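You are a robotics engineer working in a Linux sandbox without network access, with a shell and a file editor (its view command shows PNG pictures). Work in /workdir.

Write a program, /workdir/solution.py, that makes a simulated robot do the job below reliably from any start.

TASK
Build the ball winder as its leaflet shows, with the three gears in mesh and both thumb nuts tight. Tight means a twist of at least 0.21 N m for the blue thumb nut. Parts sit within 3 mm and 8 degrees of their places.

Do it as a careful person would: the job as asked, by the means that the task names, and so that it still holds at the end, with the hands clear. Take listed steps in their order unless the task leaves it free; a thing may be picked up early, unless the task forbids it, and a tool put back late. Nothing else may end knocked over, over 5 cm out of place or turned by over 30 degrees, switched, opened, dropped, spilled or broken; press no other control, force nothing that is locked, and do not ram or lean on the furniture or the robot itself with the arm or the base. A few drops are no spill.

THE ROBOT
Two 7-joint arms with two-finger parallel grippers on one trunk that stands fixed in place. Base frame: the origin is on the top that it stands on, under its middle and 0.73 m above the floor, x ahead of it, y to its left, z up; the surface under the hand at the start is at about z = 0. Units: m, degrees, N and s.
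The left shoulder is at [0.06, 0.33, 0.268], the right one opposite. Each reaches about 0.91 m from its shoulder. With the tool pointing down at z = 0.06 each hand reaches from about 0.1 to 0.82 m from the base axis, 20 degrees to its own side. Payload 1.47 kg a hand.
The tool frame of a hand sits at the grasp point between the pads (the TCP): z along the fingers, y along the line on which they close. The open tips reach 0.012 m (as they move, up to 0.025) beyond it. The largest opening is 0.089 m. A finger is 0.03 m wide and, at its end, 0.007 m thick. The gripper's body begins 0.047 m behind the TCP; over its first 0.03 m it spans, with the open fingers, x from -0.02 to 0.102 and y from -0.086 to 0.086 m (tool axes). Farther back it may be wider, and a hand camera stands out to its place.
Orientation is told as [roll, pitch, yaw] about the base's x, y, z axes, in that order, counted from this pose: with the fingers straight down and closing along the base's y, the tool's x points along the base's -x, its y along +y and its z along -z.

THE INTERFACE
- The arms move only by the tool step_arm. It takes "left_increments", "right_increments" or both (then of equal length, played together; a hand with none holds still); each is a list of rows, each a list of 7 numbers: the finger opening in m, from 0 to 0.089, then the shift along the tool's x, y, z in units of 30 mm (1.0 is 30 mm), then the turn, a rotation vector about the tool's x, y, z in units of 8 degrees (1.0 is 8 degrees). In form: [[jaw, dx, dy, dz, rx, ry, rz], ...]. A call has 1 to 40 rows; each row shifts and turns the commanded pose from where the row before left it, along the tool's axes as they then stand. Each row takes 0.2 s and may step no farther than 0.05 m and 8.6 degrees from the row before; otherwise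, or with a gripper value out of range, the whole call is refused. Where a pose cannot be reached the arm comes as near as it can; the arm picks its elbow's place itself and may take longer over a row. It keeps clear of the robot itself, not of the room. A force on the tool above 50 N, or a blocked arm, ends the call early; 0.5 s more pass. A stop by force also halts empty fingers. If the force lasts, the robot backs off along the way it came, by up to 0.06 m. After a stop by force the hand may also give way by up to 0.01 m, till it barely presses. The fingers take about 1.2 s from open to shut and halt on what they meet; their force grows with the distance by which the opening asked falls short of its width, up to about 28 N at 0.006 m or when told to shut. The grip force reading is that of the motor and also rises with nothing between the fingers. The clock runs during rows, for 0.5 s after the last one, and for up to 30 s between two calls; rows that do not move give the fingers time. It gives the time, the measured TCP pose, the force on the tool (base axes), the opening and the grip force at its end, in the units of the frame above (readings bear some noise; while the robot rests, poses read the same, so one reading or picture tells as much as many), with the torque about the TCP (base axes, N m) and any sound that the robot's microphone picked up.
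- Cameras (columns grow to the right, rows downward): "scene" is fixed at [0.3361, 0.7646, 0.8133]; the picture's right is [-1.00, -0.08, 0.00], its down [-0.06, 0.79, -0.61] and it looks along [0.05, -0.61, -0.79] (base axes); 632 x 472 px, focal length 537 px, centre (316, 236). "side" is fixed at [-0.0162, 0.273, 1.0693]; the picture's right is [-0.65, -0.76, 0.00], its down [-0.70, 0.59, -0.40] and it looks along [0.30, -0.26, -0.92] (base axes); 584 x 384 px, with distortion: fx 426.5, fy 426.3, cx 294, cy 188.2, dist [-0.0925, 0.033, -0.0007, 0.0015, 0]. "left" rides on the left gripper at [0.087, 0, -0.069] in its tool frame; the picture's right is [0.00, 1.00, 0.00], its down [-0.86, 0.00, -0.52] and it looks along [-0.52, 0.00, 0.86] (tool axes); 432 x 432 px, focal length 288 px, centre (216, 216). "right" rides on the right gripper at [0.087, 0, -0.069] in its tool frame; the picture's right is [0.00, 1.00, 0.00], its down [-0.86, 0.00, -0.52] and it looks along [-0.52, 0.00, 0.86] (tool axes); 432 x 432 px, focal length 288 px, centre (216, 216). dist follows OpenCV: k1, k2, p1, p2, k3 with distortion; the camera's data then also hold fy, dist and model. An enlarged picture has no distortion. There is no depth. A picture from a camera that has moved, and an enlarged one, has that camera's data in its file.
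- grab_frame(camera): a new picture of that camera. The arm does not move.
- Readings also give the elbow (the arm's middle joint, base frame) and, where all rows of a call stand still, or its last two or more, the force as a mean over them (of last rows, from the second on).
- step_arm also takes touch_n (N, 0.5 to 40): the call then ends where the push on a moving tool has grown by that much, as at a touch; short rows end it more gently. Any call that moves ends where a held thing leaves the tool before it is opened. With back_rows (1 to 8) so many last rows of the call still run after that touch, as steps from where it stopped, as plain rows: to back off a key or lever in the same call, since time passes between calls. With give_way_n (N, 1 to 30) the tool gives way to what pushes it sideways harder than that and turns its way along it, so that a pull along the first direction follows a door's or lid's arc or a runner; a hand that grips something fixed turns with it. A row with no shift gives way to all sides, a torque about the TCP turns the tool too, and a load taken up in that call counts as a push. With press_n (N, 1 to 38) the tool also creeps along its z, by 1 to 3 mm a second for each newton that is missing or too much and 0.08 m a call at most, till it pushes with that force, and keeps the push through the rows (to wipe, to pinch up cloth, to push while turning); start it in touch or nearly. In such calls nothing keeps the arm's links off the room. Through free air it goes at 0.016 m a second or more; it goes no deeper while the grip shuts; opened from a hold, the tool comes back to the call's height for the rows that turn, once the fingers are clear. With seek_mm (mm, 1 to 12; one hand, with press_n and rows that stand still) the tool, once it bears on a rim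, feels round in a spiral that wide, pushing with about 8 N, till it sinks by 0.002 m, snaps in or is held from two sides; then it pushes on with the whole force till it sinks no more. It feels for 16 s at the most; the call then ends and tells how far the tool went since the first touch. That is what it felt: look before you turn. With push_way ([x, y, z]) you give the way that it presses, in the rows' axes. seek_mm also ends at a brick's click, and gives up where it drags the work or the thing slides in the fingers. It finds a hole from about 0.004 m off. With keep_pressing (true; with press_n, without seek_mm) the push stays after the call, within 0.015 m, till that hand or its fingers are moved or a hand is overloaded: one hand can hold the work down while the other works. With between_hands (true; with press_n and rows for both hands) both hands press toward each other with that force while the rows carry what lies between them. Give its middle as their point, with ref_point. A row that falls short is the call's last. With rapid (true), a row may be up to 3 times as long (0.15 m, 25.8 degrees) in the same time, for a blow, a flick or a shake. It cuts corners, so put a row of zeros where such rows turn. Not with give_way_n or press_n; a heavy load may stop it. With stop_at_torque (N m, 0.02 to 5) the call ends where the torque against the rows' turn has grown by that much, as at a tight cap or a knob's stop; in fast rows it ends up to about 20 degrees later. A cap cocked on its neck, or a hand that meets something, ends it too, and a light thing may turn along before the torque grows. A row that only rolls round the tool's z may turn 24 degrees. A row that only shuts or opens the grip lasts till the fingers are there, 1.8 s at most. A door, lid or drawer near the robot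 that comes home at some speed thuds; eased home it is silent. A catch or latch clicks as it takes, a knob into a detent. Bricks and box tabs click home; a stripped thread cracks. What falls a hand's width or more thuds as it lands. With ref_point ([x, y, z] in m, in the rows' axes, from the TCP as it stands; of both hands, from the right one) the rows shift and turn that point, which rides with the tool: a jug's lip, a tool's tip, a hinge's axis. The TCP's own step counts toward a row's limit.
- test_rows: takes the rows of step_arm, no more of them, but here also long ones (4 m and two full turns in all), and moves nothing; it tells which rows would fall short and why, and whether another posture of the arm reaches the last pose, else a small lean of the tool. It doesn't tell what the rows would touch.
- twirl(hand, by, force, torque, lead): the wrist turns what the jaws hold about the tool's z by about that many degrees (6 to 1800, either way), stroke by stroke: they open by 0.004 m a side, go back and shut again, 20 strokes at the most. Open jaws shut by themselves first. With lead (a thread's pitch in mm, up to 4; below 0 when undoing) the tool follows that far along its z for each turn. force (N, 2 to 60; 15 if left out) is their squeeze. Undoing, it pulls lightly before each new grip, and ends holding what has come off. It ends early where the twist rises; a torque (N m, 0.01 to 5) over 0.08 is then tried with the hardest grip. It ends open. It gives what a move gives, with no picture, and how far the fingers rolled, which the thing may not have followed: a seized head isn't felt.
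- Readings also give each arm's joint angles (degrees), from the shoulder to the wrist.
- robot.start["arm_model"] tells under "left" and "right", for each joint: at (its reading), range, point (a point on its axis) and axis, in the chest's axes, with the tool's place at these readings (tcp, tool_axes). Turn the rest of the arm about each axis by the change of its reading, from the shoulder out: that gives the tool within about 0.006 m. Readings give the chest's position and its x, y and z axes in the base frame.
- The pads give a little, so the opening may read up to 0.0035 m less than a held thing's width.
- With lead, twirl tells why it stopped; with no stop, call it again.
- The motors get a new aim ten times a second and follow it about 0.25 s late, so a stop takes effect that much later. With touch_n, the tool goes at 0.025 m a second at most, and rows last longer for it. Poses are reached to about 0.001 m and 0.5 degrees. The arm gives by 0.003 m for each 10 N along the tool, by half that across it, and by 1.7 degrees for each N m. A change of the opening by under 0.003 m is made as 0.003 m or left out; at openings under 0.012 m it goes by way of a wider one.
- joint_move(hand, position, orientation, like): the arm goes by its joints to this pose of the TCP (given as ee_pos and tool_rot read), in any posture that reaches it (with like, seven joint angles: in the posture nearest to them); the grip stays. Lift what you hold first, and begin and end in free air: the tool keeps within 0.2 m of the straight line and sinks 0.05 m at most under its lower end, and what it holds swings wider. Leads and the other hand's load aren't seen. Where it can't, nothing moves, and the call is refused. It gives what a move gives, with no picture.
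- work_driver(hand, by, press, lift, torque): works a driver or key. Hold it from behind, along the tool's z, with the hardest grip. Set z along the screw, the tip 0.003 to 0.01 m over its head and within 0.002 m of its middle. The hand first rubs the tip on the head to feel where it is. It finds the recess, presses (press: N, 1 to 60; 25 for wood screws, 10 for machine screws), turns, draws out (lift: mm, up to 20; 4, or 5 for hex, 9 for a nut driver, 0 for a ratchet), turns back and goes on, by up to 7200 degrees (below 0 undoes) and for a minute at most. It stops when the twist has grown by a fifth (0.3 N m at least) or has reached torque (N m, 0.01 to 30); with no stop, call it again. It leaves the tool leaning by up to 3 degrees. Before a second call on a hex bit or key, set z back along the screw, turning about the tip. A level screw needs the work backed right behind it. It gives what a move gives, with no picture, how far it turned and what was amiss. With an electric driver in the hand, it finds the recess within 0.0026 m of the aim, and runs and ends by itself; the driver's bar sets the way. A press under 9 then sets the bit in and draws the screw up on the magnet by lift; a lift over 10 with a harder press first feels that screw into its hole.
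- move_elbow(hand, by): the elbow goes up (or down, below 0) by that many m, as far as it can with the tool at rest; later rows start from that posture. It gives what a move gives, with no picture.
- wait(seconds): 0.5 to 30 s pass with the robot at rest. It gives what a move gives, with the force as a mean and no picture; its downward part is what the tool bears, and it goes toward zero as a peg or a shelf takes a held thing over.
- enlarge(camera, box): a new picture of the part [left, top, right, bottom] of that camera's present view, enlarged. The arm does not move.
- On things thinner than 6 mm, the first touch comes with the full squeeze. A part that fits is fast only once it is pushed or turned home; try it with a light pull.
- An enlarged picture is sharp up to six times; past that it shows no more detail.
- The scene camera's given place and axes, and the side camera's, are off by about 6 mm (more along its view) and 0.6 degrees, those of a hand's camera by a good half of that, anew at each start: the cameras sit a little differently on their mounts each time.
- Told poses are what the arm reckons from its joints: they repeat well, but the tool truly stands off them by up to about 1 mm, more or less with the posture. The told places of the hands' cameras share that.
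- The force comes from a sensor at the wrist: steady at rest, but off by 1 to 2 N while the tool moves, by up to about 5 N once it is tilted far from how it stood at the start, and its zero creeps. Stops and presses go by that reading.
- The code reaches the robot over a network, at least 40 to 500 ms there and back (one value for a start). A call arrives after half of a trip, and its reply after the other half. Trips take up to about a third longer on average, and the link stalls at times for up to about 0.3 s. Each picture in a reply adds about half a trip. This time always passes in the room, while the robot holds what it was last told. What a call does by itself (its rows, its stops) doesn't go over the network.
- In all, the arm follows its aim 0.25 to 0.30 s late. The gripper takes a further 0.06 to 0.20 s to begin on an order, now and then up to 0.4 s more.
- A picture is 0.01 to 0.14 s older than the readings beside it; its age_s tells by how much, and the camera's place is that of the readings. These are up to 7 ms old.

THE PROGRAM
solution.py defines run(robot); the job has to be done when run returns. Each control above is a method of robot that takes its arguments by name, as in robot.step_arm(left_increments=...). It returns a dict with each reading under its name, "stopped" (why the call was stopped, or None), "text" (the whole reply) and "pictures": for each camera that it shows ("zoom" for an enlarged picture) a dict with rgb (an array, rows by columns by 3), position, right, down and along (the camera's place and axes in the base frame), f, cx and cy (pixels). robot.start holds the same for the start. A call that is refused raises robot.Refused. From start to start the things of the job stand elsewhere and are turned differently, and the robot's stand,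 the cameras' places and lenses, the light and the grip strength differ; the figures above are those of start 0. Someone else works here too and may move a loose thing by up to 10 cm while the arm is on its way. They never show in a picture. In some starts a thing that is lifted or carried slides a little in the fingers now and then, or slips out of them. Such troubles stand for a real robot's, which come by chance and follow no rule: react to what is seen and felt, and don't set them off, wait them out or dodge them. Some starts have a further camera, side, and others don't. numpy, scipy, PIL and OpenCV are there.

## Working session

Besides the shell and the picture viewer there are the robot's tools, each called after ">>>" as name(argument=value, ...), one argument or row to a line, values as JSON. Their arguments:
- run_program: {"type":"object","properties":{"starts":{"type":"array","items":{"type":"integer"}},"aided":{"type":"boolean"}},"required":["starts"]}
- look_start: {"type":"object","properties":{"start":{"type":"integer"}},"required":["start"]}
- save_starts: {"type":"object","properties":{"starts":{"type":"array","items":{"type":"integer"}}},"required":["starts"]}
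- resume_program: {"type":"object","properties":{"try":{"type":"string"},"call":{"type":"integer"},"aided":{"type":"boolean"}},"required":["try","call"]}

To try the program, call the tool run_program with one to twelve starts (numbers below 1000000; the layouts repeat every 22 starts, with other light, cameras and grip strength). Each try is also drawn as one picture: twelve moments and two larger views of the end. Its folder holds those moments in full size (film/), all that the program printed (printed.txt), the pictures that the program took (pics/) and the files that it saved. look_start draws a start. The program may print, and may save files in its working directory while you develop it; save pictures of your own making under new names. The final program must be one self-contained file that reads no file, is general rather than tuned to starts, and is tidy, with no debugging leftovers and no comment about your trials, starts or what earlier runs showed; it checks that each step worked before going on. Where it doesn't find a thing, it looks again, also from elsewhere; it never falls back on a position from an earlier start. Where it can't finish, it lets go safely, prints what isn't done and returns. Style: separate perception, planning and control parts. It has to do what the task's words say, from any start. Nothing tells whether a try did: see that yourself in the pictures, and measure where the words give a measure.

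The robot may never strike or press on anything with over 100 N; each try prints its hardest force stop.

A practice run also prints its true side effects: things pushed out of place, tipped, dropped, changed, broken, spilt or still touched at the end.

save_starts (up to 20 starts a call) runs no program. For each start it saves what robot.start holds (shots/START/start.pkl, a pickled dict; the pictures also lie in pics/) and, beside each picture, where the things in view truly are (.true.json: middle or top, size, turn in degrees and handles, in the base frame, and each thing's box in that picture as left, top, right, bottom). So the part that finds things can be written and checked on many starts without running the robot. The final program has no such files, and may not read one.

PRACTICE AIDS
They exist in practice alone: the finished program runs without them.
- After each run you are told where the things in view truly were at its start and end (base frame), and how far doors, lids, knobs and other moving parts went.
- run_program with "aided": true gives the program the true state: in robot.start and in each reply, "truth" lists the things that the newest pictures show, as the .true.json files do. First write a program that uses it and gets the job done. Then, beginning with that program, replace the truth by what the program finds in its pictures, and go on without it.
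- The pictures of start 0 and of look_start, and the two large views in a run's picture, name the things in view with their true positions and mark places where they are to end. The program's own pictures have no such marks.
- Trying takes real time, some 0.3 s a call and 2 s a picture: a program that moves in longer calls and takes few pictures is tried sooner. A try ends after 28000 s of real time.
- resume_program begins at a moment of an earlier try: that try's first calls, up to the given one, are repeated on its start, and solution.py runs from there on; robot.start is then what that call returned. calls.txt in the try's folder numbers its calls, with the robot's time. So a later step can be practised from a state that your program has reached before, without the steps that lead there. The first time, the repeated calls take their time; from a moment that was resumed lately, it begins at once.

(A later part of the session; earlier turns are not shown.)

>>> run_program(
  starts=[4,50,57,59],
)

```text
start 4: the program ran to its end; ended at 1351 s after 845 calls; force stops 0; side effects: none; picture: runs/034_start4/film.png
truly, at the start (base frame, m): flanged brass bush middle [0.187, 0.22, 0.024], turned 124.0 degrees; flanged brass bush middle [0.17, 0.114, 0.015], turned -179.0 degrees; flanged brass bush middle [0.423, 0.116, 0.024], turned 153.0 degrees; large crank gear middle [0.366, 0.354, 0.035], turned 178.0 degrees; white idler gear middle [0.487, 0.196, 0.022], turned 87.0 degrees; black spool gear middle [0.226, 0.297, 0.023], turned 18.0 degrees; steel axle washer middle [0.225, 0.03, 0.019], turned -90.0 degrees; steel axle washer middle [0.225, -0.03, 0.019], turned -90.0 degrees; crank grip middle [0.529, 0.299, 0.037], turned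 86.0 degrees; slanted spool head middle [0.535, -0.367, 0.064], turned 145.0 degrees; spool disc middle [0.302, -0.319, 0.019], turned -145.0 degrees; winding spool middle [0.484, -0.302, 0.048], turned -110.0 degrees; wire yarn guide middle [0.335, -0.44, 0.08], turned -90.0 degrees; green tension post middle [0.501, -0.192, 0.035], turned -16.0 degrees; green tension post middle [0.173, -0.42, 0.026], turned 171.0 degrees; blue thumb nut middle [0.174, -0.135, 0.014], turned -18.0 degrees
truly, at the end (base frame, m): flanged brass bush middle [0.187, 0.22, 0.024], turned 124.0 degrees; flanged brass bush middle [0.17, 0.114, 0.015], turned -179.0 degrees; flanged brass bush middle [0.423, 0.116, 0.024], turned 153.0 degrees; large crank gear middle [0.366, 0.354, 0.035], turned 178.0 degrees; white idler gear middle [0.487, 0.196, 0.022], turned 87.0 degrees; black spool gear middle [0.226, 0.297, 0.023], turned 18.0 degrees; steel axle washer middle [0.225, 0.03, 0.019], turned -90.0 degrees; steel axle washer middle [0.225, -0.03, 0.019], turned -90.0 degrees; crank grip middle [0.529, 0.299, 0.037], turned 86.0 degrees; slanted spool head middle [0.535, -0.367, 0.064], turned 145.0 degrees; spool disc middle [0.364, 0.2, 0.019], turned -161.0 degrees; winding spool middle [0.425, -0.4, 0.048], turned -39.0 degrees; wire yarn guide middle [0.299, -0.186, 0.083], turned 90.0 degrees; green tension post middle [0.501, -0.192, 0.035], turned -16.0 degrees; green tension post middle [0.173, -0.42, 0.026], turned 171.0 degrees; blue thumb nut middle [0.265, 0.16, 0.02], turned -172.0 degrees
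guide in

start 50: the program ran to its end; ended at 1927 s after 878 calls; force stops 0; side effects: none; picture: runs/034_start50/film.png
truly, at the start (base frame, m): flanged brass bush middle [0.358, 0.36, 0.024], turned 129.0 degrees; flanged brass bush middle [0.529, 0.293, 0.024], turned 113.0 degrees; flanged brass bush middle [0.448, 0.288, 0.024], turned -109.0 degrees; large crank gear middle [0.35, 0.26, 0.035], turned -90.0 degrees; white idler gear middle [0.19, 0.305, 0.022], turned -2.0 degrees; black spool gear middle [0.201, 0.215, 0.023], turned 87.0 degrees; steel axle washer middle [0.225, 0.08, 0.019], turned -90.0 degrees; steel axle washer middle [0.225, 0.02, 0.019], turned -90.0 degrees; crank grip middle [0.258, 0.348, 0.037], turned -98.0 degrees; slanted spool head middle [0.467, -0.168, 0.064], turned 19.0 degrees; spool disc middle [0.484, -0.434, 0.019], turned -117.0 degrees; winding spool middle [0.531, -0.285, 0.048], turned 148.0 degrees; wire yarn guide middle [0.335, -0.39, 0.08], turned -90.0 degrees; green tension post middle [0.229, -0.296, 0.035], turned -14.0 degrees; green tension post middle [0.28, -0.427, 0.035], turned 50.0 degrees; blue thumb nut middle [0.384, -0.205, 0.02], turned -36.0 degrees
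truly, at the end (base frame, m): flanged brass bush middle [0.358, 0.36, 0.024], turned 129.0 degrees; flanged brass bush middle [0.529, 0.293, 0.024], turned 113.0 degrees; flanged brass bush middle [0.448, 0.288, 0.024], turned -109.0 degrees; large crank gear middle [0.35, 0.26, 0.035], turned -90.0 degrees; white idler gear middle [0.19, 0.305, 0.022], turned -2.0 degrees; black spool gear middle [0.201, 0.215, 0.023], turned 87.0 degrees; steel axle washer middle [0.225, 0.08, 0.019], turned -90.0 degrees; steel axle washer middle [0.225, 0.02, 0.019], turned -90.0 degrees; crank grip middle [0.258, 0.348, 0.037], turned -98.0 degrees; slanted spool head middle [0.467, -0.168, 0.064], turned 19.0 degrees; spool disc middle [0.485, 0.191, 0.019], turned 146.0 degrees; winding spool middle [0.406, -0.369, 0.048], turned -107.0 degrees; wire yarn guide middle [0.345, -0.339, 0.024], turned -20.0 degrees; green tension post middle [0.229, -0.296, 0.035], turned -14.0 degrees; green tension post middle [0.28, -0.427, 0.035], turned 50.0 degrees; blue thumb nut middle [0.384, -0.205, 0.02], turned -36.0 degrees

start 57: the program ran to its end; ended at 1421 s after 854 calls; force stops 0; side effects: winder guide is still touched; picture: runs/034_start57/film.png
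truly, at the start (base frame, m): flanged brass bush middle [0.217, 0.445, 0.024], turned 93.0 degrees; flanged brass bush middle [0.34, 0.22, 0.024], turned 70.0 degrees; flanged brass bush middle [0.264, 0.261, 0.024], turned -113.0 degrees; large crank gear middle [0.469, 0.301, 0.035], turned -68.0 degrees; white idler gear middle [0.489, 0.476, 0.02], turned 81.0 degrees; black spool gear middle [0.322, 0.387, 0.023], turned -47.0 degrees; steel axle washer middle [0.225, 0.13, 0.019], turned -90.0 degrees; steel axle washer middle [0.225, 0.07, 0.019], turned -90.0 degrees; crank grip middle [0.476, 0.076, 0.037], turned 137.0 degrees; slanted spool head middle [0.235, -0.331, 0.064], turned -71.0 degrees; spool disc middle [0.496, -0.341, 0.019], turned 105.0 degrees; winding spool middle [0.117, 0.07, 0.016], turned -94.0 degrees; wire yarn guide middle [0.335, -0.34, 0.08], turned -90.0 degrees; green tension post middle [0.445, -0.082, 0.035], turned -87.0 degrees; green tension post middle [0.385, -0.15, 0.035], turned -137.0 degrees; blue thumb nut middle [0.312, -0.228, 0.02], turned -88.0 degrees
truly, at the end (base frame, m): flanged brass bush middle [0.217, 0.445, 0.024], turned 93.0 degrees; flanged brass bush middle [0.34, 0.22, 0.024], turned 70.0 degrees; flanged brass bush middle [0.264, 0.261, 0.024], turned -113.0 degrees; large crank gear middle [0.469, 0.301, 0.035], turned -68.0 degrees; white idler gear middle [0.489, 0.476, 0.02], turned 81.0 degrees; black spool gear middle [0.346, -0.24, 0.023], turned 0.0 degrees; steel axle washer middle [0.225, 0.13, 0.019], turned -90.0 degrees; steel axle washer middle [0.225, 0.07, 0.019], turned -90.0 degrees; crank grip middle [0.476, 0.076, 0.037], turned 137.0 degrees; slanted spool head middle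 [0.235, -0.331, 0.064], turned -71.0 degrees; spool disc middle [0.445, -0.321, 0.019], turned -164.0 degrees; winding spool middle [0.117, 0.07, 0.016], turned -94.0 degrees; wire yarn guide middle [0.296, -0.38, 0.385], turned -180.0 degrees; green tension post middle [0.445, -0.082, 0.035], turned -87.0 degrees; green tension post middle [0.385, -0.15, 0.035], turned -137.0 degrees; blue thumb nut middle [0.466, -0.22, 0.02], turned 37.0 degrees

start 59: the program ran to its end; ended at 2450 s after 1327 calls; force stops 0; side effects: none; picture: runs/034_start59/film.png
truly, at the start (base frame, m): flanged brass bush middle [0.259, 0.334, 0.024], turned 85.0 degrees; flanged brass bush middle [0.494, 0.345, 0.024], turned -47.0 degrees; flanged brass bush middle [0.489, 0.229, 0.024], turned 77.0 degrees; large crank gear middle [0.35, 0.31, 0.035], turned -90.0 degrees; white idler gear middle [0.225, 0.469, 0.022], turned 173.0 degrees; black spool gear middle [0.493, 0.475, 0.022], turned 138.0 degrees; steel axle washer middle [0.225, 0.13, 0.019], turned -90.0 degrees; steel axle washer middle [0.225, 0.07, 0.019], turned -90.0 degrees; crank grip middle [0.536, 0.284, 0.037], turned 27.0 degrees; slanted spool head middle [0.393, -0.307, 0.064], turned 37.0 degrees; spool disc middle [0.189, -0.133, 0.019], turned 88.0 degrees; winding spool middle [0.218, -0.028, 0.048], turned -179.0 degrees; wire yarn guide middle [0.335, -0.34, 0.08], turned -90.0 degrees; green tension post middle [0.177, 0.043, 0.026], turned 41.0 degrees; green tension post middle [0.431, -0.238, 0.035], turned 98.0 degrees; blue thumb nut middle [0.505, -0.111, 0.02], turned 19.0 degrees
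truly, at the end (base frame, m): flanged brass bush middle [0.259, 0.334, 0.024], turned 85.0 degrees; flanged brass bush middle [0.494, 0.345, 0.024], turned -47.0 degrees; flanged brass bush middle [0.489, 0.229, 0.024], turned 77.0 degrees; large crank gear middle [0.35, 0.31, 0.035], turned -90.0 degrees; white idler gear middle [0.301, -0.168, 0.022], turned 2.0 degrees; black spool gear middle [0.493, 0.475, 0.022], turned 138.0 degrees; steel axle washer middle [0.225, 0.13, 0.019], turned -90.0 degrees; steel axle washer middle [0.225, 0.07, 0.019], turned -90.0 degrees; crank grip middle [0.536, 0.284, 0.037], turned 27.0 degrees; slanted spool head middle [0.394, -0.307, 0.064], turned 36.0 degrees; spool disc middle [0.484, -0.3, 0.019], turned -147.0 degrees; winding spool middle [0.218, -0.028, 0.048], turned -179.0 degrees; wire yarn guide middle [0.345, -0.292, 0.015], turned 26.0 degrees; green tension post middle [0.177, 0.043, 0.026], turned 41.0 degrees; green tension post middle [0.431, -0.238, 0.035], turned 98.0 degrees; blue thumb nut middle [0.485, -0.16, 0.02], turned 75.0 degrees
```

```bash
cd /workdir/runs; for s in 4 50 57 59; do echo "=== $s"; grep -E "INJECT|TROUBLE|RECOVER|SHOVE|CRASH|=====|plan |Impasse" 034_start$s/notes.txt | cut -c1-150; done
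```

```text
=== 4
#175 INJECT upset thumb nut (357.69 193.78 31.51) tilt 120.00@45 yaw -135.0
#197 INJECT now thumb nut (354.77 181.66 25.44) tilt 88.26@47 yaw 49.6
#197 ===== practice thumb nut
#197 plan practice thumb nut left STAGED cost 4.0 (-14.59 0.00 30.78) tilt 120.00@-0 yaw -0.0
#232 plan practice thumb nut right direct cost 0.2 (0.00 0.00 29.34) tilt 180.00@0 yaw 180.0
#249 plan practice thumb nut right direct cost 0.2 (0.00 0.00 29.34) tilt 180.00@0 yaw 180.0
#293 INJECT end thumb nut (263.92 159.48 11.30) tilt 0.23@-161 yaw -14.9
#325 INJECT upset spool disc (357.67 -326.20 48.32) tilt 110.00@45 yaw 135.0
#349 INJECT now spool disc (359.10 -308.57 28.29) tilt 179.96@5 yaw 0.0
#349 ===== practice spool disc
#349 plan practice spool disc right STAGED cost 14.6 (0.20 -0.11 -16.36) tilt 45.00@150 yaw -30.0
#376 plan practice spool disc right direct cost 4.9 (0.31 -1.16 35.65) tilt 150.00@105 yaw -75.0
#415 plan practice spool disc right direct cost 1.9 (0.00 0.00 31.00) tilt 180.00@0 yaw -165.0
#471 INJECT end spool disc (363.16 200.39 10.25) tilt 0.30@153 yaw 15.1
#505 INJECT upset winding spool (340.81 -343.21 57.84) tilt 120.00@45 yaw 151.1
#528 INJECT now winding spool (323.51 -361.25 24.44) tilt 89.31@46 yaw 48.1
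#528 ===== practice winding spool
#528 plan practice winding spool right direct cost 4.6 (-18.01 0.00 30.90) tilt 150.00@0 yaw 180.0
#552 TROUBLE the winding spool slipped from the fingers
#589 plan practice winding spool right direct cost 3.5 (-19.61 -5.25 30.29) tilt 135.00@15 yaw 15.0
#627 INJECT end winding spool (424.43 -400.46 9.22) tilt 0.09@131 yaw -119.9
#643 INJECT drop (333.95 -440.48 159.74) tilt 0.50@79 yaw 89.5
#645 TROUBLE the yarn guide slipped from the fingers
#645 ===== yarn guide
#681 TROUBLE there is no way to take the yarn guide
#693 SHOVE yarn guide left (322.75 -338.95 38.21) tilt 160.00@-45 yaw -149.1 [ 0.5  -0.87  0.  ] [27.50 -47.63 0.00]
#707 TROUBLE the left hand falls short of its goal
#711 RECOVER the left hand falls short of its goal
#716 RECOVER the left hand falls short of its goal
#747 plan yarn guide right STAGED cost 8.2 (-21.33 0.00 24.50) tilt 90.00@0 yaw 180.0
#780 plan yarn guide right direct cost 6.6 (-21.31 0.00 42.77) tilt 120.00@-0 yaw -0.0
#798 plan yarn guide right direct cost 7.0 (-23.35 0.00 42.77) tilt 120.00@-0 yaw -0.0
=== 50
#151 INJECT upset thumb nut (352.65 -297.72 29.53) tilt 110.00@135 yaw 63.9
#177 INJECT now thumb nut (351.74 -305.25 23.98) tilt 88.84@134 yaw 129.1
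#177 ===== practice thumb nut
#183 plan practice thumb nut left STAGED cost 4.9 (-16.27 0.00 14.38) tilt 105.00@-0 yaw -0.0
#218 plan practice thumb nut right direct cost 0.4 (0.00 0.00 29.34) tilt 180.00@0 yaw 30.0
#232 plan practice thumb nut right direct cost 1.9 (0.00 0.00 29.34) tilt 180.00@0 yaw 15.0
#276 INJECT end thumb nut (444.57 -310.65 9.58) tilt 0.10@13 yaw -149.9
#308 INJECT upset spool disc (336.05 -290.49 48.30) tilt 110.00@0 yaw 84.8
#331 INJECT now spool disc (365.25 -292.90 28.81) tilt 179.95@-144 yaw -0.0
#331 ===== practice spool disc
#331 plan practice spool disc right STAGED cost 14.4 (0.22 -0.06 -16.36) tilt 45.00@165 yaw -15.0
#357 plan practice spool disc right direct cost 4.0 (6.01 -10.41 34.99) tilt 135.00@120 yaw 120.0
#400 plan practice spool disc left direct cost 0.3 (0.00 0.00 31.00) tilt 180.00@0 yaw 180.0
#442 INJECT end spool disc (484.84 189.63 9.12) tilt 0.21@99 yaw -104.9
#479 INJECT upset winding spool (367.73 -314.82 57.84) tilt 120.00@135 yaw 52.6
#504 INJECT now winding spool (380.97 -342.40 25.55) tilt 90.11@135 yaw -65.8
#504 ===== practice winding spool
#508 plan practice winding spool left direct cost 4.1 (-19.61 -5.25 30.29) tilt 135.00@15 yaw 15.0
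#553 INJECT end winding spool (405.79 -369.14 9.91) tilt 0.14@59 yaw -119.9
#569 INJECT drop (334.63 -390.40 160.53) tilt 0.22@82 yaw 90.9
#571 TROUBLE the yarn guide slipped from the fingers
#571 ===== yarn guide
#596 plan yarn guide right STAGED cost 16.5 (-23.84 0.00 24.62) tilt 75.00@-0 yaw 180.0
#610 TROUBLE the fingers did not close on the yarn guide
#611 plan yarn guide right STAGED cost 18.1 (-23.84 0.00 18.62) tilt 75.00@0 yaw 0.0
#873 CRASH Traceback (most recent call last):
    raise Impasse(f"the {step.kind.name} is nowhere to be seen")
<run_path>.Impasse: the yarn guide is nowhere to be seen
=== 57
#143 INJECT upset thumb nut (354.88 -240.30 29.53) tilt 110.00@0 yaw 38.1
#165 INJECT now thumb nut (349.34 -235.99 22.98) tilt 88.41@-2 yaw -2.4
#165 ===== practice thumb nut
#165 plan practice thumb nut right STAGED cost 4.4 (-16.27 0.00 14.38) tilt 105.00@-0 yaw -0.0
#198 plan practice thumb nut left direct cost 0.5 (0.00 0.00 29.34) tilt 180.00@0 yaw -30.0
#214 plan practice thumb nut left direct cost 0.5 (0.00 0.00 29.34) tilt 180.00@0 yaw 180.0
#258 INJECT end thumb nut (466.24 -221.16 9.00) tilt 0.04@-141 yaw -15.0
#285 INJECT upset spool disc (336.27 -241.02 48.30) tilt 110.00@0 yaw 84.8
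#309 INJECT now spool disc (363.41 -253.24 28.32) tilt 179.95@59 yaw 0.0
#309 ===== practice spool disc
#309 plan practice spool disc right STAGED cost 14.6 (0.16 -0.16 -16.36) tilt 45.00@135 yaw -45.0
#338 plan practice spool disc left direct cost 4.1 (6.36 0.00 34.99) tilt 135.00@180 yaw 180.0
#378 plan practice spool disc right direct cost 1.3 (0.00 0.00 31.00) tilt 180.00@0 yaw -165.0
#422 INJECT end spool disc (444.71 -321.81 8.07) tilt 0.47@139 yaw 135.0
#455 INJECT upset spool gear (331.71 398.65 39.06) tilt 110.00@0 yaw 0.0
#477 INJECT now spool gear (336.49 399.41 36.66) tilt 136.00@1 yaw -179.4
#477 ===== practice spool gear
#477 plan practice spool gear left STAGED cost 15.9 (-13.57 3.64 6.79) tilt 105.00@-15 yaw 165.0
#510 plan practice spool gear left direct cost 1.9 (0.00 0.00 38.48) tilt 180.00@0 yaw -90.0
#552 plan practice spool gear left direct cost 2.4 (0.00 0.00 38.48) tilt 180.00@0 yaw -90.0
#604 INJECT end spool gear (345.82 -241.38 8.39) tilt 0.07@-178 yaw -89.6
#623 INJECT drop (335.74 -343.38 160.34) tilt 0.28@169 yaw 89.6
#625 ===== yarn guide
#625 TROUBLE a hand is not free
#638 RECOVER the right hand falls short of its goal
#650 RECOVER the right hand falls short of its goal
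#661 RECOVER the right hand falls short of its goal
#672 RECOVER the right hand falls short of its goal
#672 TROUBLE a hand is not free
#683 RECOVER the right hand falls short of its goal
#695 RECOVER the right hand falls short of its goal
#706 RECOVER the right hand falls short of its goal
#718 RECOVER the right hand falls short of its goal
#718 TROUBLE a hand is not free
#729 RECOVER the right hand falls short of its goal
#742 RECOVER the right hand falls short of its goal
#753 RECOVER the right hand falls short of its goal
#757 RECOVER no way for the right arm
#757 TROUBLE a hand is not free
#767 RECOVER the right hand falls short of its goal
#771 RECOVER no way for the right arm
#771 RECOVER there is no room to put the yarn guide down
#773 RECOVER there is no room to put the yarn guide down
#773 TROUBLE a hand is not free
#773 RECOVER there is no room to put the yarn guide down
#775 RECOVER there is no room to put the yarn guide down
#775 RECOVER there is no room to put the yarn guide down
#777 RECOVER there is no room to put the yarn guide down
#777 TROUBLE a hand is not free
#777 RECOVER there is no room to put the yarn guide down
#779 RECOVER there is no room to put the yarn guide down
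#780 RECOVER there is no room to put the yarn guide down
#781 RECOVER there is no room to put the yarn guide down
#781 TROUBLE a hand is not free
#781 RECOVER there is no room to put the yarn guide down
#782 RECOVER there is no room to put the yarn guide down
#782 RECOVER there is no room to put the yarn guide down
#783 RECOVER there is no room to put the yarn guide down
#783 TROUBLE a hand is not free
#783 RECOVER there is no room to put the yarn guide down
#784 RECOVER there is no room to put the yarn guide down
#784 RECOVER there is no room to put the yarn guide down
#785 RECOVER there is no room to put the yarn guide down
#785 TROUBLE a hand is not free
#785 RECOVER there is no room to put the yarn guide down
#786 RECOVER there is no room to put the yarn guide down
#786 RECOVER there is no room to put the yarn guide down
#787 RECOVER there is no room to put the yarn guide down
#787 TROUBLE a hand is not free
#787 RECOVER there is no room to put the yarn guide down
#788 RECOVER there is no room to put the yarn guide down
#788 RECOVER there is no room to put the yarn guide down
#789 RECOVER there is no room to put the yarn guide down
#789 TROUBLE a hand is not free
#789 RECOVER there is no room to put the yarn guide down
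#790 RECOVER there is no room to put the yarn guide down
#790 RECOVER there is no room to put the yarn guide down
#794 RECOVER the right hand falls short of its goal
#794 TROUBLE a hand is not free
#794 RECOVER there is no room to put the yarn guide down
#798 RECOVER the right hand falls short of its goal
#798 RECOVER there is no room to put the yarn guide down
#802 RECOVER the right hand falls short of its goal
#802 TROUBLE a hand is not free
#802 RECOVER there is no room to put the yarn guide down
#806 RECOVER the right hand falls short of its goal
#806 RECOVER there is no room to put the yarn guide down
#810 RECOVER the right hand falls short of its goal
#810 TROUBLE a hand is not free
#810 RECOVER there is no room to put the yarn guide down
#814 RECOVER the right hand falls short of its goal
#814 RECOVER there is no room to put the yarn guide down
#818 RECOVER the right hand falls short of its goal
#818 TROUBLE a hand is not free
#818 RECOVER there is no room to put the yarn guide down
#822 RECOVER the right hand falls short of its goal
#822 RECOVER there is no room to put the yarn guide down
#826 RECOVER the right hand falls short of its goal
#826 TROUBLE a hand is not free
#826 RECOVER there is no room to put the yarn guide down
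#830 RECOVER the right hand falls short of its goal
#830 RECOVER there is no room to put the yarn guide down
#834 RECOVER the right hand falls short of its goal
#834 CRASH Traceback (most recent call last):
    raise Impasse(last)
<run_path>.Impasse: a hand is not free
#835 RECOVER there is no room to put the yarn guide down
#839 RECOVER the right hand falls short of its goal
#839 RECOVER there is no room to put the yarn guide down
#843 RECOVER the right hand falls short of its goal
=== 59
#144 INJECT upset thumb nut (337.11 -206.90 29.53) tilt 110.00@45 yaw 140.2
#166 INJECT now thumb nut (332.38 -209.86 23.74) tilt 87.88@47 yaw 42.5
#166 ===== practice thumb nut
#166 plan practice thumb nut right STAGED cost 4.0 (-14.59 0.00 30.78) tilt 120.00@-0 yaw -0.0
#196 plan practice thumb nut left direct cost 0.3 (0.00 0.00 29.34) tilt 180.00@0 yaw 180.0
#214 plan practice thumb nut left direct cost 0.3 (0.00 0.00 29.34) tilt 180.00@0 yaw 180.0
#259 INJECT end thumb nut (485.15 -159.75 9.37) tilt 0.10@-48 yaw -15.1
#289 INJECT upset spool disc (336.28 -199.97 48.32) tilt 110.00@0 yaw 0.0
#311 INJECT now spool disc (362.43 -206.74 28.35) tilt 179.88@119 yaw 0.0
#311 ===== practice spool disc
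#311 plan practice spool disc right STAGED cost 17.4 (-1.87 -6.96 -15.52) tilt 60.00@75 yaw 75.0
#345 plan practice spool disc left direct cost 3.9 (-1.65 -6.14 34.99) tilt 135.00@75 yaw 75.0
#387 plan practice spool disc right direct cost 0.9 (0.00 0.00 31.00) tilt 180.00@0 yaw 120.0
#431 INJECT end spool disc (484.11 -299.84 7.91) tilt 0.53@113 yaw 14.9
#451 TROUBLE in upset no way for the right arm
#451 RECOVER no way for the right arm
#452 RECOVER no way for the right arm
#452 RECOVER no way for the right arm
#493 TROUBLE in upset the idler gear does not lie as it did
#533 INJECT drop (334.60 -340.14 160.43) tilt 0.20@68 yaw 90.4
#535 TROUBLE the yarn guide slipped from the fingers
#535 ===== yarn guide
#591 TROUBLE there is no way to take the yarn guide
#603 SHOVE yarn guide left (292.85 -214.20 42.01) tilt 160.00@-45 yaw -60.9 [ 0.5  -0.87  0.  ] [27.50 -47.63 0.00]
#615 TROUBLE there is no way to take the yarn guide
#678 TROUBLE there is no way to take the yarn guide
#690 SHOVE yarn guide left (319.17 -257.07 39.61) tilt 160.00@-135 yaw -59.1 [ 0.5  -0.87  0.  ] [15.00 -25.98 0.00]
#702 TROUBLE there is no way to take the yarn guide
#765 TROUBLE there is no way to take the yarn guide
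#777 SHOVE yarn guide left (324.59 -270.16 41.77) tilt 160.00@-90 yaw 121.6 [ 0.5  -0.87  0.  ] [15.00 -25.98 0.00]
#789 TROUBLE there is no way to take the yarn guide
#851 TROUBLE there is no way to take the yarn guide
#864 SHOVE yarn guide left (339.86 -206.51 37.36) tilt 180.00@0 yaw -80.0 [ 0.17 -0.98  0.  ] [9.55 -54.16 0.00]
#878 TROUBLE there is no way to take the yarn guide
#935 TROUBLE there is no way to take the yarn guide
#945 SHOVE yarn guide left (305.22 -232.54 40.73) tilt 160.00@-45 yaw 119.1 [ 0.5  -0.87  0.  ] [27.50 -47.63 0.00]
#962 TROUBLE there is no way to take the yarn guide
#1024 TROUBLE there is no way to take the yarn guide
#1034 SHOVE yarn guide left (327.88 -207.28 41.49) tilt 160.00@-135 yaw 8.3 [ 0.17 -0.98  0.  ] [9.55 -54.16 0.00]
#1048 TROUBLE there is no way to take the yarn guide
#1324 CRASH Traceback (most recent call last):
    raise Impasse(f"the {step.kind.name} is nowhere to be seen")
<run_path>.Impasse: the yarn guide is nowhere to be seen
```

```bash
cd /workdir/runs; awk -F'[# ]' '$2>=533 && $2<=705' 034_start59/notes.txt | cut -c1-175 | head -50; echo; awk -F'[# ]' '$2>=1034' 034_start59/notes.txt | cut -c1-150 | head -40
```

```text
#533 INJECT drop (334.60 -340.14 160.43) tilt 0.20@68 yaw 90.4
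#535 TROUBLE the yarn guide slipped from the fingers
#535 ===== yarn guide
#535 search yarn guide
#546    candidate 0.41 (367.06 -346.08 15.36) tilt 92.57@110 yaw -160.3 
#556 study yarn guide 3 score 0.72 support 0.62 (367.06 -346.08 15.36) tilt 92.57@110 yaw -160.3 -> (368.49 -346.22 16.84) tilt 91.71@113 yaw -157.1
#567 study yarn guide 3 score 0.78 support 0.73 (368.49 -346.22 16.84) tilt 91.71@113 yaw -157.1 -> (368.56 -345.98 16.05) tilt 90.15@113 yaw -156.9
#580 study spool head 3 score 0.87 support 0.89 (390.41 -308.86 9.12) tilt 0.22@-116 yaw 37.4 -> (390.99 -308.93 9.55) tilt 0.05@-113 yaw 35.7
#591 study idler gear 3 score 0.84 support 0.86 (301.15 -168.42 9.00) tilt 0.02@37 yaw 14.5 -> (301.26 -168.25 9.38) tilt 0.04@27 yaw 14.4
#591 TROUBLE there is no way to take the yarn guide
#603 study yarn guide 3 score 0.76 support 0.68 (368.56 -345.98 16.05) tilt 90.15@113 yaw -156.9 -> (368.52 -345.87 15.73) tilt 90.05@113 yaw -156.9
#603 SHOVE yarn guide left (292.85 -214.20 42.01) tilt 160.00@-45 yaw -60.9 [ 0.5  -0.87  0.  ] [27.50 -47.63 0.00]
#612    met (297.20 -221.60 41.80) tilt 160.04@-46 yaw -61.0 [-0.5  0.3  0.3] None
#613    shoved (324.40 -269.60 41.80) tilt 160.04@-46 yaw -61.0 [-0.4  0.4  0.3] None
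#615 TROUBLE there is no way to take the yarn guide
#615 search yarn guide
#631    candidate 0.60 (366.72 -345.09 13.69) tilt 91.01@109 yaw -160.6 
#644 study yarn guide 3 score 0.77 support 0.69 (366.72 -345.09 13.69) tilt 91.01@109 yaw -160.6 -> (367.32 -346.74 15.84) tilt 90.23@111 yaw -158.8
#654 study yarn guide 3 score 0.78 support 0.74 (367.32 -346.74 15.84) tilt 90.23@111 yaw -158.8 -> (367.36 -346.98 15.51) tilt 90.00@111 yaw -158.8
#667 study spool head 3 score 0.87 support 0.89 (390.99 -308.93 9.55) tilt 0.05@-113 yaw 35.7 -> (390.96 -308.99 9.34) tilt 0.04@-114 yaw 35.6
#678 study idler gear 3 score 0.84 support 0.86 (301.26 -168.25 9.38) tilt 0.04@27 yaw 14.4 -> (301.33 -168.35 9.42) tilt 0.05@40 yaw 14.5
#678 TROUBLE there is no way to take the yarn guide
#690 study yarn guide 3 score 0.78 support 0.73 (367.36 -346.98 15.51) tilt 90.00@111 yaw -158.8 -> (367.33 -346.91 15.81) tilt 90.15@111 yaw -158.8
#690 SHOVE yarn guide left (319.17 -257.07 39.61) tilt 160.00@-135 yaw -59.1 [ 0.5  -0.87  0.  ] [15.00 -25.98 0.00]
#699    met (324.00 -264.70 40.80) tilt 159.94@-135 yaw -59.1 [0.1 0.3 0.3] None
#700    shoved (339.30 -289.60 40.10) tilt 159.94@-135 yaw -59.2 [-0.1  0.1  0.2] None
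#702 TROUBLE there is no way to take the yarn guide
#702 search yarn guide

#1034 study yarn guide 3 score 0.81 support 0.76 (370.42 -355.43 15.32) tilt 89.98@109 yaw -161.2 -> (370.45 -355.55 15.51) tilt 90.06@109 yaw -161.2
#1034 SHOVE yarn guide left (327.88 -207.28 41.49) tilt 160.00@-135 yaw 8.3 [ 0.17 -0.98  0.  ] [9.55 -54.16 0.00]
#1045    met (329.40 -215.90 41.00) tilt 160.17@-135 yaw 8.4 [0.  0.3 0.1] None
#1046    shoved (339.10 -270.50 41.50) tilt 160.17@-135 yaw 8.3 [0.3 0.4 0. ] None
#1048 TROUBLE there is no way to take the yarn guide
#1048 search yarn guide
#1062    candidate 0.40 (380.49 -357.52 20.47) tilt 90.91@121 yaw -140.2 
#1075 study yarn guide 3 score 0.35 support 0.38 (380.49 -357.52 20.47) tilt 90.91@121 yaw -140.2 -> (382.90 -368.48 22.43) tilt 93.05@118 yaw -140.8
#1075    candidate 0.31 (366.27 -295.07 11.24) tilt 0.06@84 yaw 30.9 
#1087 study yarn guide 3 score 0.23 support 0.21 (366.27 -295.07 11.24) tilt 0.06@84 yaw 30.9 -> (395.77 -287.12 16.71) tilt 86.47@-145 yaw -68.1
#1096    candidate 0.39 (374.30 -353.97 16.21) tilt 92.05@112 yaw -158.0 
#1096    candidate 0.11 (372.62 -310.32 9.25) tilt 0.20@-154 yaw 72.4 
#1104    candidate 0.32 (381.70 -358.42 12.40) tilt 91.02@121 yaw -148.8 
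#1104    candidate 0.31 (355.92 -297.52 18.44) tilt 91.05@-73 yaw 30.1 
#1114 study yarn guide 3 score 0.36 support 0.17 (355.92 -297.52 18.44) tilt 91.05@-73 yaw 30.1 -> (352.28 -301.01 15.83) tilt 90.52@-67 yaw 26.7
#1120    candidate 0.31 (382.68 -356.68 10.62) tilt 89.56@123 yaw -147.2 
#1120    candidate 0.31 (408.73 -303.44 16.33) tilt 90.55@-163 yaw -44.7 
#1138 study yarn guide 3 score 0.38 support 0.43 (408.73 -303.44 16.33) tilt 90.55@-163 yaw -44.7 -> (362.12 -357.75 60.65) tilt 110.54@108 yaw -68.8
#1163    candidate 0.31 (382.68 -356.68 10.62) tilt 89.56@123 yaw -147.2 
#1163    candidate 0.28 (339.33 -328.31 14.92) tilt 89.76@21 yaw 110.8 
#1183 study yarn guide 3 score 0.35 support 0.21 (339.33 -328.31 14.92) tilt 89.76@21 yaw 110.8 -> (404.41 -293.25 52.84) tilt 112.27@-105 yaw 79.4
#1214    candidate 0.31 (382.90 -356.86 10.90) tilt 89.67@123 yaw -147.0 
#1214    candidate 0.27 (353.50 -313.57 15.91) tilt 92.28@-56 yaw 34.0 
#1216 POSTURE [-20.  -5.  32. 107.   2.  89. -25.] [ -9.  -5.  22. 107.   1.  89. -24.]
#1241    candidate 0.31 (382.90 -356.86 10.90) tilt 89.67@123 yaw -147.0 
#1241    candidate 0.27 (353.50 -313.57 15.91) tilt 92.28@-56 yaw 34.0 
#1242 POSTURE [ 45.  -2. -20. 111.  10.  81. -99.] [ 57.  -2. -31. 112.  10.  81. -98.]
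#1269    candidate 0.46 (374.68 -353.73 14.22) tilt 90.67@114 yaw -156.2 
#1293    candidate 0.46 (374.68 -353.73 14.22) tilt 90.67@114 yaw -156.2 
#1324    candidate 0.46 (374.68 -353.73 14.22) tilt 90.67@114 yaw -156.2 
#1324 CRASH Traceback (most recent call last):
<run_path>.Impasse: the yarn guide is nowhere to be seen
```

View /workdir/runs/034_start59/film.png

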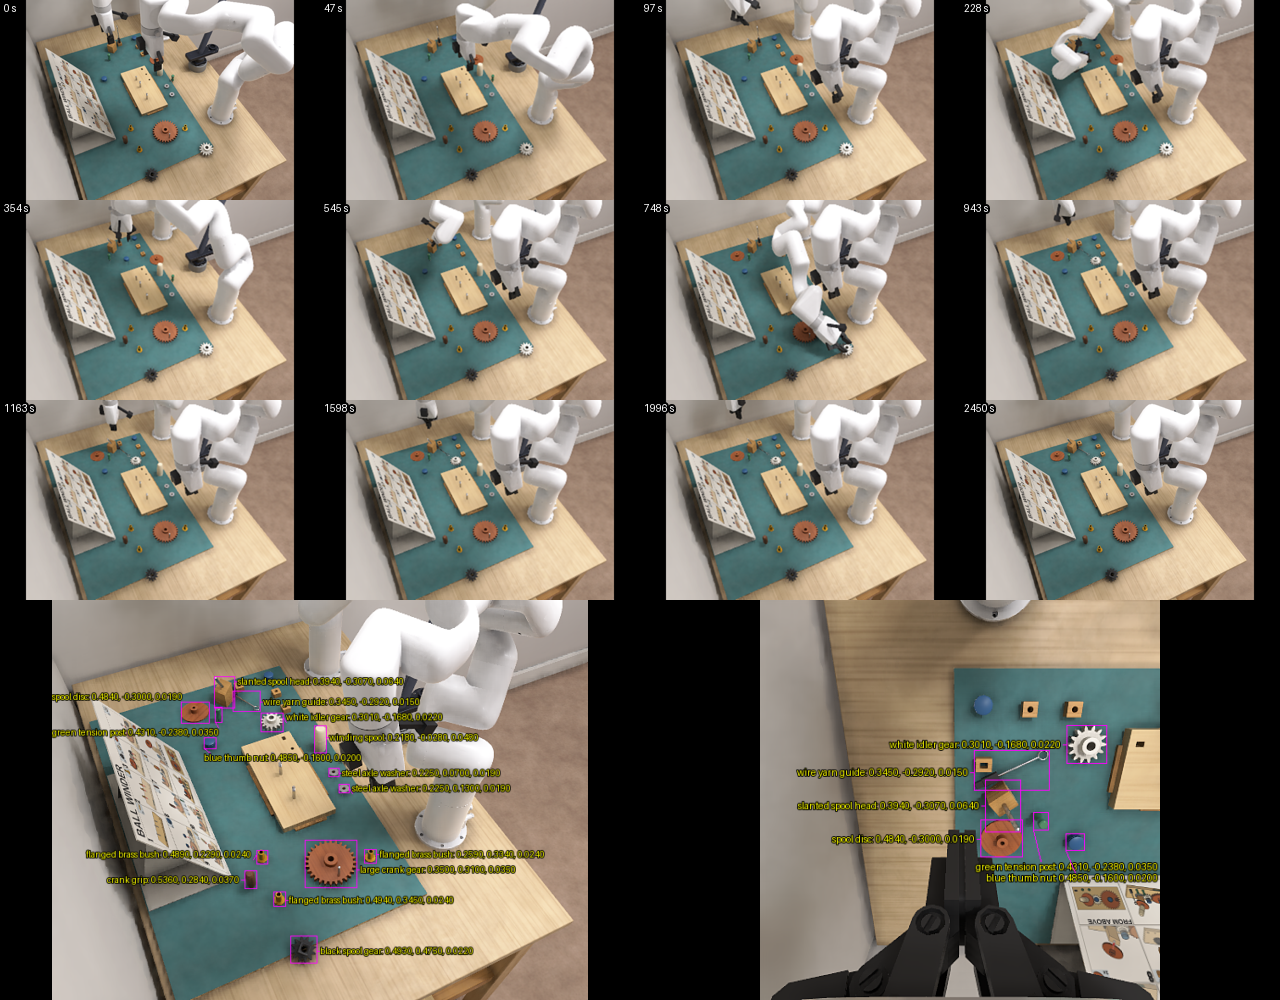

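```bash
cd /workdir/runs; awk -F'[# ]' '$2>=569 && $2<=760' 034_start50/notes.txt | cut -c1-175 | head -40; echo; awk -F'[# ]' '$2>=615 && $2<=652' 034_start57/notes.txt | cut -c1-150 | head -20;  awk -F'[# ]' '$2>=620 && $2<=640' 034_start57/trace.txt | cut -c1-220 | head -30; ls 034_start50/o059* 034_start50/o06[0-4]*
```

```text
#569 INJECT drop (334.63 -390.40 160.53) tilt 0.22@82 yaw 90.9
#571 TROUBLE the yarn guide slipped from the fingers
#571 ===== yarn guide
#571 search yarn guide
#582    candidate 0.56 (322.43 -407.57 25.33) tilt 93.63@74 yaw -144.2 
#596 study yarn guide 3 score 0.63 support 0.57 (322.43 -407.57 25.33) tilt 93.63@74 yaw -144.2 -> (322.14 -405.05 36.06) tilt 100.50@73 yaw -159.2
#596 plan yarn guide right STAGED cost 16.5 (-23.84 0.00 24.62) tilt 75.00@-0 yaw 180.0
#602 remeasure yarn guide 4 score 0.66 0.67 support 0.58 0.58 (322.14 -405.05 36.06) tilt 100.50@73 yaw -159.2 -> (321.67 -405.18 39.16) tilt 101.58@73 yaw -162.5 OK
#605 remeasure yarn guide 5 score 0.63 0.56 support 0.58 0.55 (321.67 -405.18 39.16) tilt 101.58@73 yaw -162.5 -> (321.47 -404.90 36.95) tilt 101.33@73 yaw -164.1 OK
#608 gripped yarn guide True opening 17.7 of 12.0 (-29.94 -0.51 17.00) tilt 74.89@-0 yaw -179.6 F [-0.6 -0.4  2.3]
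#610 TROUBLE the fingers did not close on the yarn guide
#611 plan yarn guide right STAGED cost 18.1 (-23.84 0.00 18.62) tilt 75.00@0 yaw 0.0
#626 study yarn guide 3 score 0.54 support 0.39 (321.47 -404.90 36.95) tilt 101.33@73 yaw -164.1 -> (321.63 -405.05 34.92) tilt 96.34@71 yaw 172.8
#626 gone yarn guide (321.47 -404.90 36.95) tilt 101.33@73 yaw -164.1
#626 search yarn guide
#638    candidate 0.24 (311.91 -396.77 25.11) tilt 92.35@56 yaw -91.7 
#650 study yarn guide 3 score 0.18 support 0.17 (311.91 -396.77 25.11) tilt 92.35@56 yaw -91.7 -> (311.11 -400.78 27.97) tilt 93.56@58 yaw -82.7
#650    candidate 0.22 (348.46 -351.25 23.70) tilt 93.60@-127 yaw 80.9 
#662 study yarn guide 3 score 0.21 support 0.12 (348.46 -351.25 23.70) tilt 93.60@-127 yaw 80.9 -> (314.99 -418.26 19.84) tilt 70.77@72 yaw 79.9
#668    candidate 0.35 (568.61 -215.81 18.84) tilt 88.02@-1 yaw 40.7 
#678 study yarn guide 3 score 0.00 support 0.52 (568.61 -215.81 18.84) tilt 88.02@-1 yaw 40.7 -> (571.79 -215.47 18.57) tilt 87.99@-2 yaw 64.0
#678    candidate 0.28 (623.72 -189.63 21.21) tilt 89.62@-145 yaw -85.5 
#685 POSTURE [ -33.    3.   50.  120.   -4.   57. -131.] [ -22.    2.   39.  120.   -2.   57. -132.]
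#690 study yarn guide 3 score 0.00 support 0.05 (623.72 -189.63 21.21) tilt 89.62@-145 yaw -85.5 -> (626.78 -185.17 23.97) tilt 90.67@-144 yaw -40.1
#698    candidate 0.38 (320.45 -401.73 27.53) tilt 94.01@71 yaw -150.5 
#698    candidate 0.23 (337.88 -341.76 19.10) tilt 89.47@-108 yaw 169.2 
#704    candidate 0.25 (314.55 -415.02 20.85) tilt 89.82@70 yaw -4.5 
#731    candidate 0.37 (320.51 -401.42 26.59) tilt 93.46@71 yaw -167.4 
#731    candidate 0.32 (575.46 -215.04 18.93) tilt 88.66@-2 yaw 39.3 

#616 remeasure yarn guide 2 score 0.62 0.58 support 0.83 0.84 (334.98 -340.88 8.78) tilt 0.00@5 yaw 90.2 -> (334.90 -341.00 8.59) tilt 0.01@163 yaw 90
#619 gripped yarn guide True opening 12.0 of 12.0 (-22.26 0.50 41.32) tilt 150.10@0 yaw 179.8 F [0.5 0.5 1.9]
#622 in hand yarn guide support 0.78 (-1.79 -0.57 -1.75) tilt 0.19@75 yaw -0.4
#623 INJECT drop (335.74 -343.38 160.34) tilt 0.28@169 yaw 89.6
#625 ===== yarn guide
#625 TROUBLE a hand is not free
#626 REFUSED joint_move it found no way there; nothing moved
#626 REFUSED joint_move it found no way there; nothing moved
#634 in hand yarn guide support 0.71 (0.39 0.43 -0.13) tilt 1.12@-173 yaw -0.3
#636 MISS [1.38 0.85 6.36]
#638 MISS [1.18 1.35 6.06]
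#638 RECOVER the right hand falls short of its goal
#641 MISS [-1.19 0.41 -12.36]
#646 in hand yarn guide support 0.69 (0.55 -0.35 0.06) tilt 0.76@177 yaw -0.9
#648 MISS [0.41 1.95 6.27]
#650 MISS [0.21 2.05 6.17]
#650 RECOVER the right hand falls short of its goal
#652 MISS [-0.00 -1.70 -12.36]
#620 1095.0 step_arm right 6 {'touch_n': 7.0} [334.50 -339.90 84.40] [-0.1, 29.9, 89.8] F [1.2, 0.2, 0.3] M [0.0, 0.15, -0.1] jaw 0.012 22.6 None 
#621 1096.3 wait right 0 {'seconds': 0.6} [334.50 -339.90 84.10] [-0.1, 29.9, 89.8] F [1.3, 0.1, 0.2] M [0.01, 0.16, -0.11] jaw 0.012 23.0 None 
#623 1098.9 step_arm right 7 {} [335.10 -340.30 209.00] [-0.1, 29.9, 89.8] F [1.0, 0.2, 0.2] M [-0.02, 0.14, -0.09] jaw 0.012 22.5 None 
#624 1100.2 step_arm right 1 {} [335.10 -340.30 208.80] [-0.1, 29.9, 89.7] F [0.8, 0.4, 0.3] M [-0.02, 0.11, -0.09] jaw 0.0241 0.1 None 
#625 1101.5 step_arm right 1 {} [335.10 -340.30 208.70] [-0.1, 29.9, 89.7] F [1.0, 0.2, 0.5] M [0.0, 0.13, -0.1] jaw 0.012 23.0 None 
#626 1104.5 joint_move right 0 {} [671.50 -89.30 305.70] [-53.6, 29.4, 124.2] F [-1.3, 1.1, -1.0] M [-0.02, -0.35, -0.21] jaw 0.012 23.3 None 
#627 1106.8 joint_move right 0 {} [695.00 -0.60 362.60] [-61.0, 39.1, 136.9] F [-1.8, 0.8, -0.8] M [0.04, -0.34, -0.21] jaw 0.012 22.5 None 
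#628 1108.0 joint_move right 0 {} [687.40 87.60 414.90] [-62.7, 51.5, 151.7] F [-1.8, 0.7, -1.0] M [0.09, -0.31, -0.22] jaw 0.012 23.0 None 
#629 1109.2 joint_move right 0 {} [653.20 172.00 455.10] [-51.4, 64.4, 176.9] F [-2.0, 0.5, -0.4] M [0.03, -0.23, -0.21] jaw 0.012 22.7 None 
#630 1110.4 joint_move right 0 {} [601.80 241.50 480.10] [-10.8, 70.6, -131.8] F [-2.2, 0.4, 0.2] M [-0.05, -0.19, -0.23] jaw 0.012 22.6 None 
#631 1112.0 joint_move right 0 {} [349.00 335.00 207.20] [0.3, 30.0, -89.6] F [-0.7, -0.2, 0.3] M [-0.03, -0.1, -0.01] jaw 0.012 23.2 None 
#632 1114.1 step_arm right 7 {} [324.70 376.30 84.50] [0.1, 30.0, -89.7] F [-0.9, -0.4, 0.6] M [-0.02, -0.12, -0.01] jaw 0.012 22.9 None 
#633 1115.4 wait right 0 {'seconds': 0.6} [324.70 375.70 84.20] [0.1, 30.0, -89.7] F [-0.8, -0.7, 0.5] M [0.01, -0.11, 0.0] jaw 0.012 22.8 None 
#635 1117.1 step_arm right 2 {} [326.10 375.90 72.40] [0.1, 31.2, -89.3] F [-1.6, -2.9, 8.3] M [-0.2, -0.01, 0.0] jaw 0.012 22.9 None 
#636 1118.4 wait right 0 {'seconds': 0.6} [326.20 376.40 72.40] [0.2, 31.2, -89.2] F [-1.3, -1.9, 7.8] M [-0.1, -0.06, 0.0] jaw 0.012 22.6 None 
#637 1119.3 step_arm right 1 {} [326.10 376.40 72.10] [0.5, 31.5, -89.2] F [-1.2, -3.3, 13.4] M [-0.16, -0.1, -0.01] jaw 0.012 22.7 None 
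#638 1120.6 wait right 0 {'seconds': 0.6} [326.00 376.90 72.10] [0.5, 31.6, -89.1] F [-0.8, -2.2, 13.3] M [-0.08, -0.11, -0.01] jaw 0.012 23.1 None 
#639 1121.9 step_arm right 2 {} [306.50 357.20 72.30] [0.9, 32.0, -89.2] F [1.0, 2.3, 11.4] M [0.19, -0.26, -0.03] jaw 0.012 23.1 None 
#640 1125.0 step_arm right 8 {} [351.70 340.20 196.50] [0.0, 30.6, -89.4] F [-0.7, -0.7, 0.5] M [0.02, -0.1, -0.01] jaw 0.012 23.4 None 
034_start50/o0596_study0.jpg
034_start50/o0596_study1.jpg
034_start50/o0596_study2.jpg
034_start50/o0602_loose.jpg
034_start50/o0605_loose.jpg
034_start50/o0626_gone.jpg
034_start50/o0626_study0.jpg
034_start50/o0626_study1.jpg
034_start50/o0626_study2.jpg
```

```bash
cd /workdir/runs; cat ../dev/mont.py; ls 034_start57/o06[0-4]*; python3 - <<'EOF'
import cv2,glob,numpy as np
fs=sorted(glob.glob('034_start57/o06[1-4]*'))[:4]+sorted(glob.glob('034_start50/o0596*'))+sorted(glob.glob('034_start50/o0605*'))+sorted(glob.glob('034_start50/o0626*'))
ims=[cv2.resize(cv2.imread(f),(480,480)) for f in fs]
while len(ims)%4: ims.append(ims[0]*0)
cv2.imwrite('../dev/m.png',np.vstack([np.hstack(ims[i:i+4]) for i in range(0,len(ims),4)]))
EOF
grep -n "yarn guide" 034_start57/notes.txt | head -5 | cut -c1-200
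```

```text
import pickle, numpy as np, cv2, sys
def load(n): return pickle.load(open(f'/workdir/shots/{n}/start.pkl','rb'))
for k in range(0,24,6):
    ims=[]
    for n in range(k,k+6):
        s=load(n); im=s['pictures']['scene']['rgb'].copy()
        im=cv2.resize(im,(632,472))
        cv2.putText(im,str(n),(10,30),0,1,(255,0,0),2)
        ims.append(im)
    m=np.vstack([np.hstack(ims[:3]),np.hstack(ims[3:])])
    cv2.imwrite(f'/workdir/v/scene_{k}.png',m[...,::-1])
for n in range(40):
    s=load(n); print(n,{c:(p['rgb'].shape[:2],p['f'],np.round(p['position'],2).tolist(),'dist' in p) for c,p in s['pictures'].items()}, s['chest position'])
034_start57/o0604_study0.jpg
034_start57/o0604_study1.jpg
034_start57/o0604_study2.jpg
034_start57/o0613_loose.jpg
034_start57/o0616_loose.jpg
034_start57/o0622_held.jpg
034_start57/o0634_held.jpg
034_start57/o0646_held.jpg
23:#114 stock yarn guide 0.46 (334.90 -341.08 11.26) tilt 0.17@-91 yaw 88.6 0.46
142:#613 remeasure yarn guide 1 score 0.65 0.65 support 0.82 0.82 (334.90 -341.08 11.26) tilt 0.17@-91 yaw 88.6 -> (334.98 -340.88 8.78) tilt 0.00@5 yaw 90.2 OK
143:#616 remeasure yarn guide 2 score 0.62 0.58 support 0.83 0.84 (334.98 -340.88 8.78) tilt 0.00@5 yaw 90.2 -> (334.90 -341.00 8.59) tilt 0.01@163 yaw 90.0 OK
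144:#619 gripped yarn guide True opening 12.0 of 12.0 (-22.26 0.50 41.32) tilt 150.10@0 yaw 179.8 F [0.5 0.5 1.9]
145:#622 in hand yarn guide support 0.78 (-1.79 -0.57 -1.75) tilt 0.19@75 yaw -0.4
```

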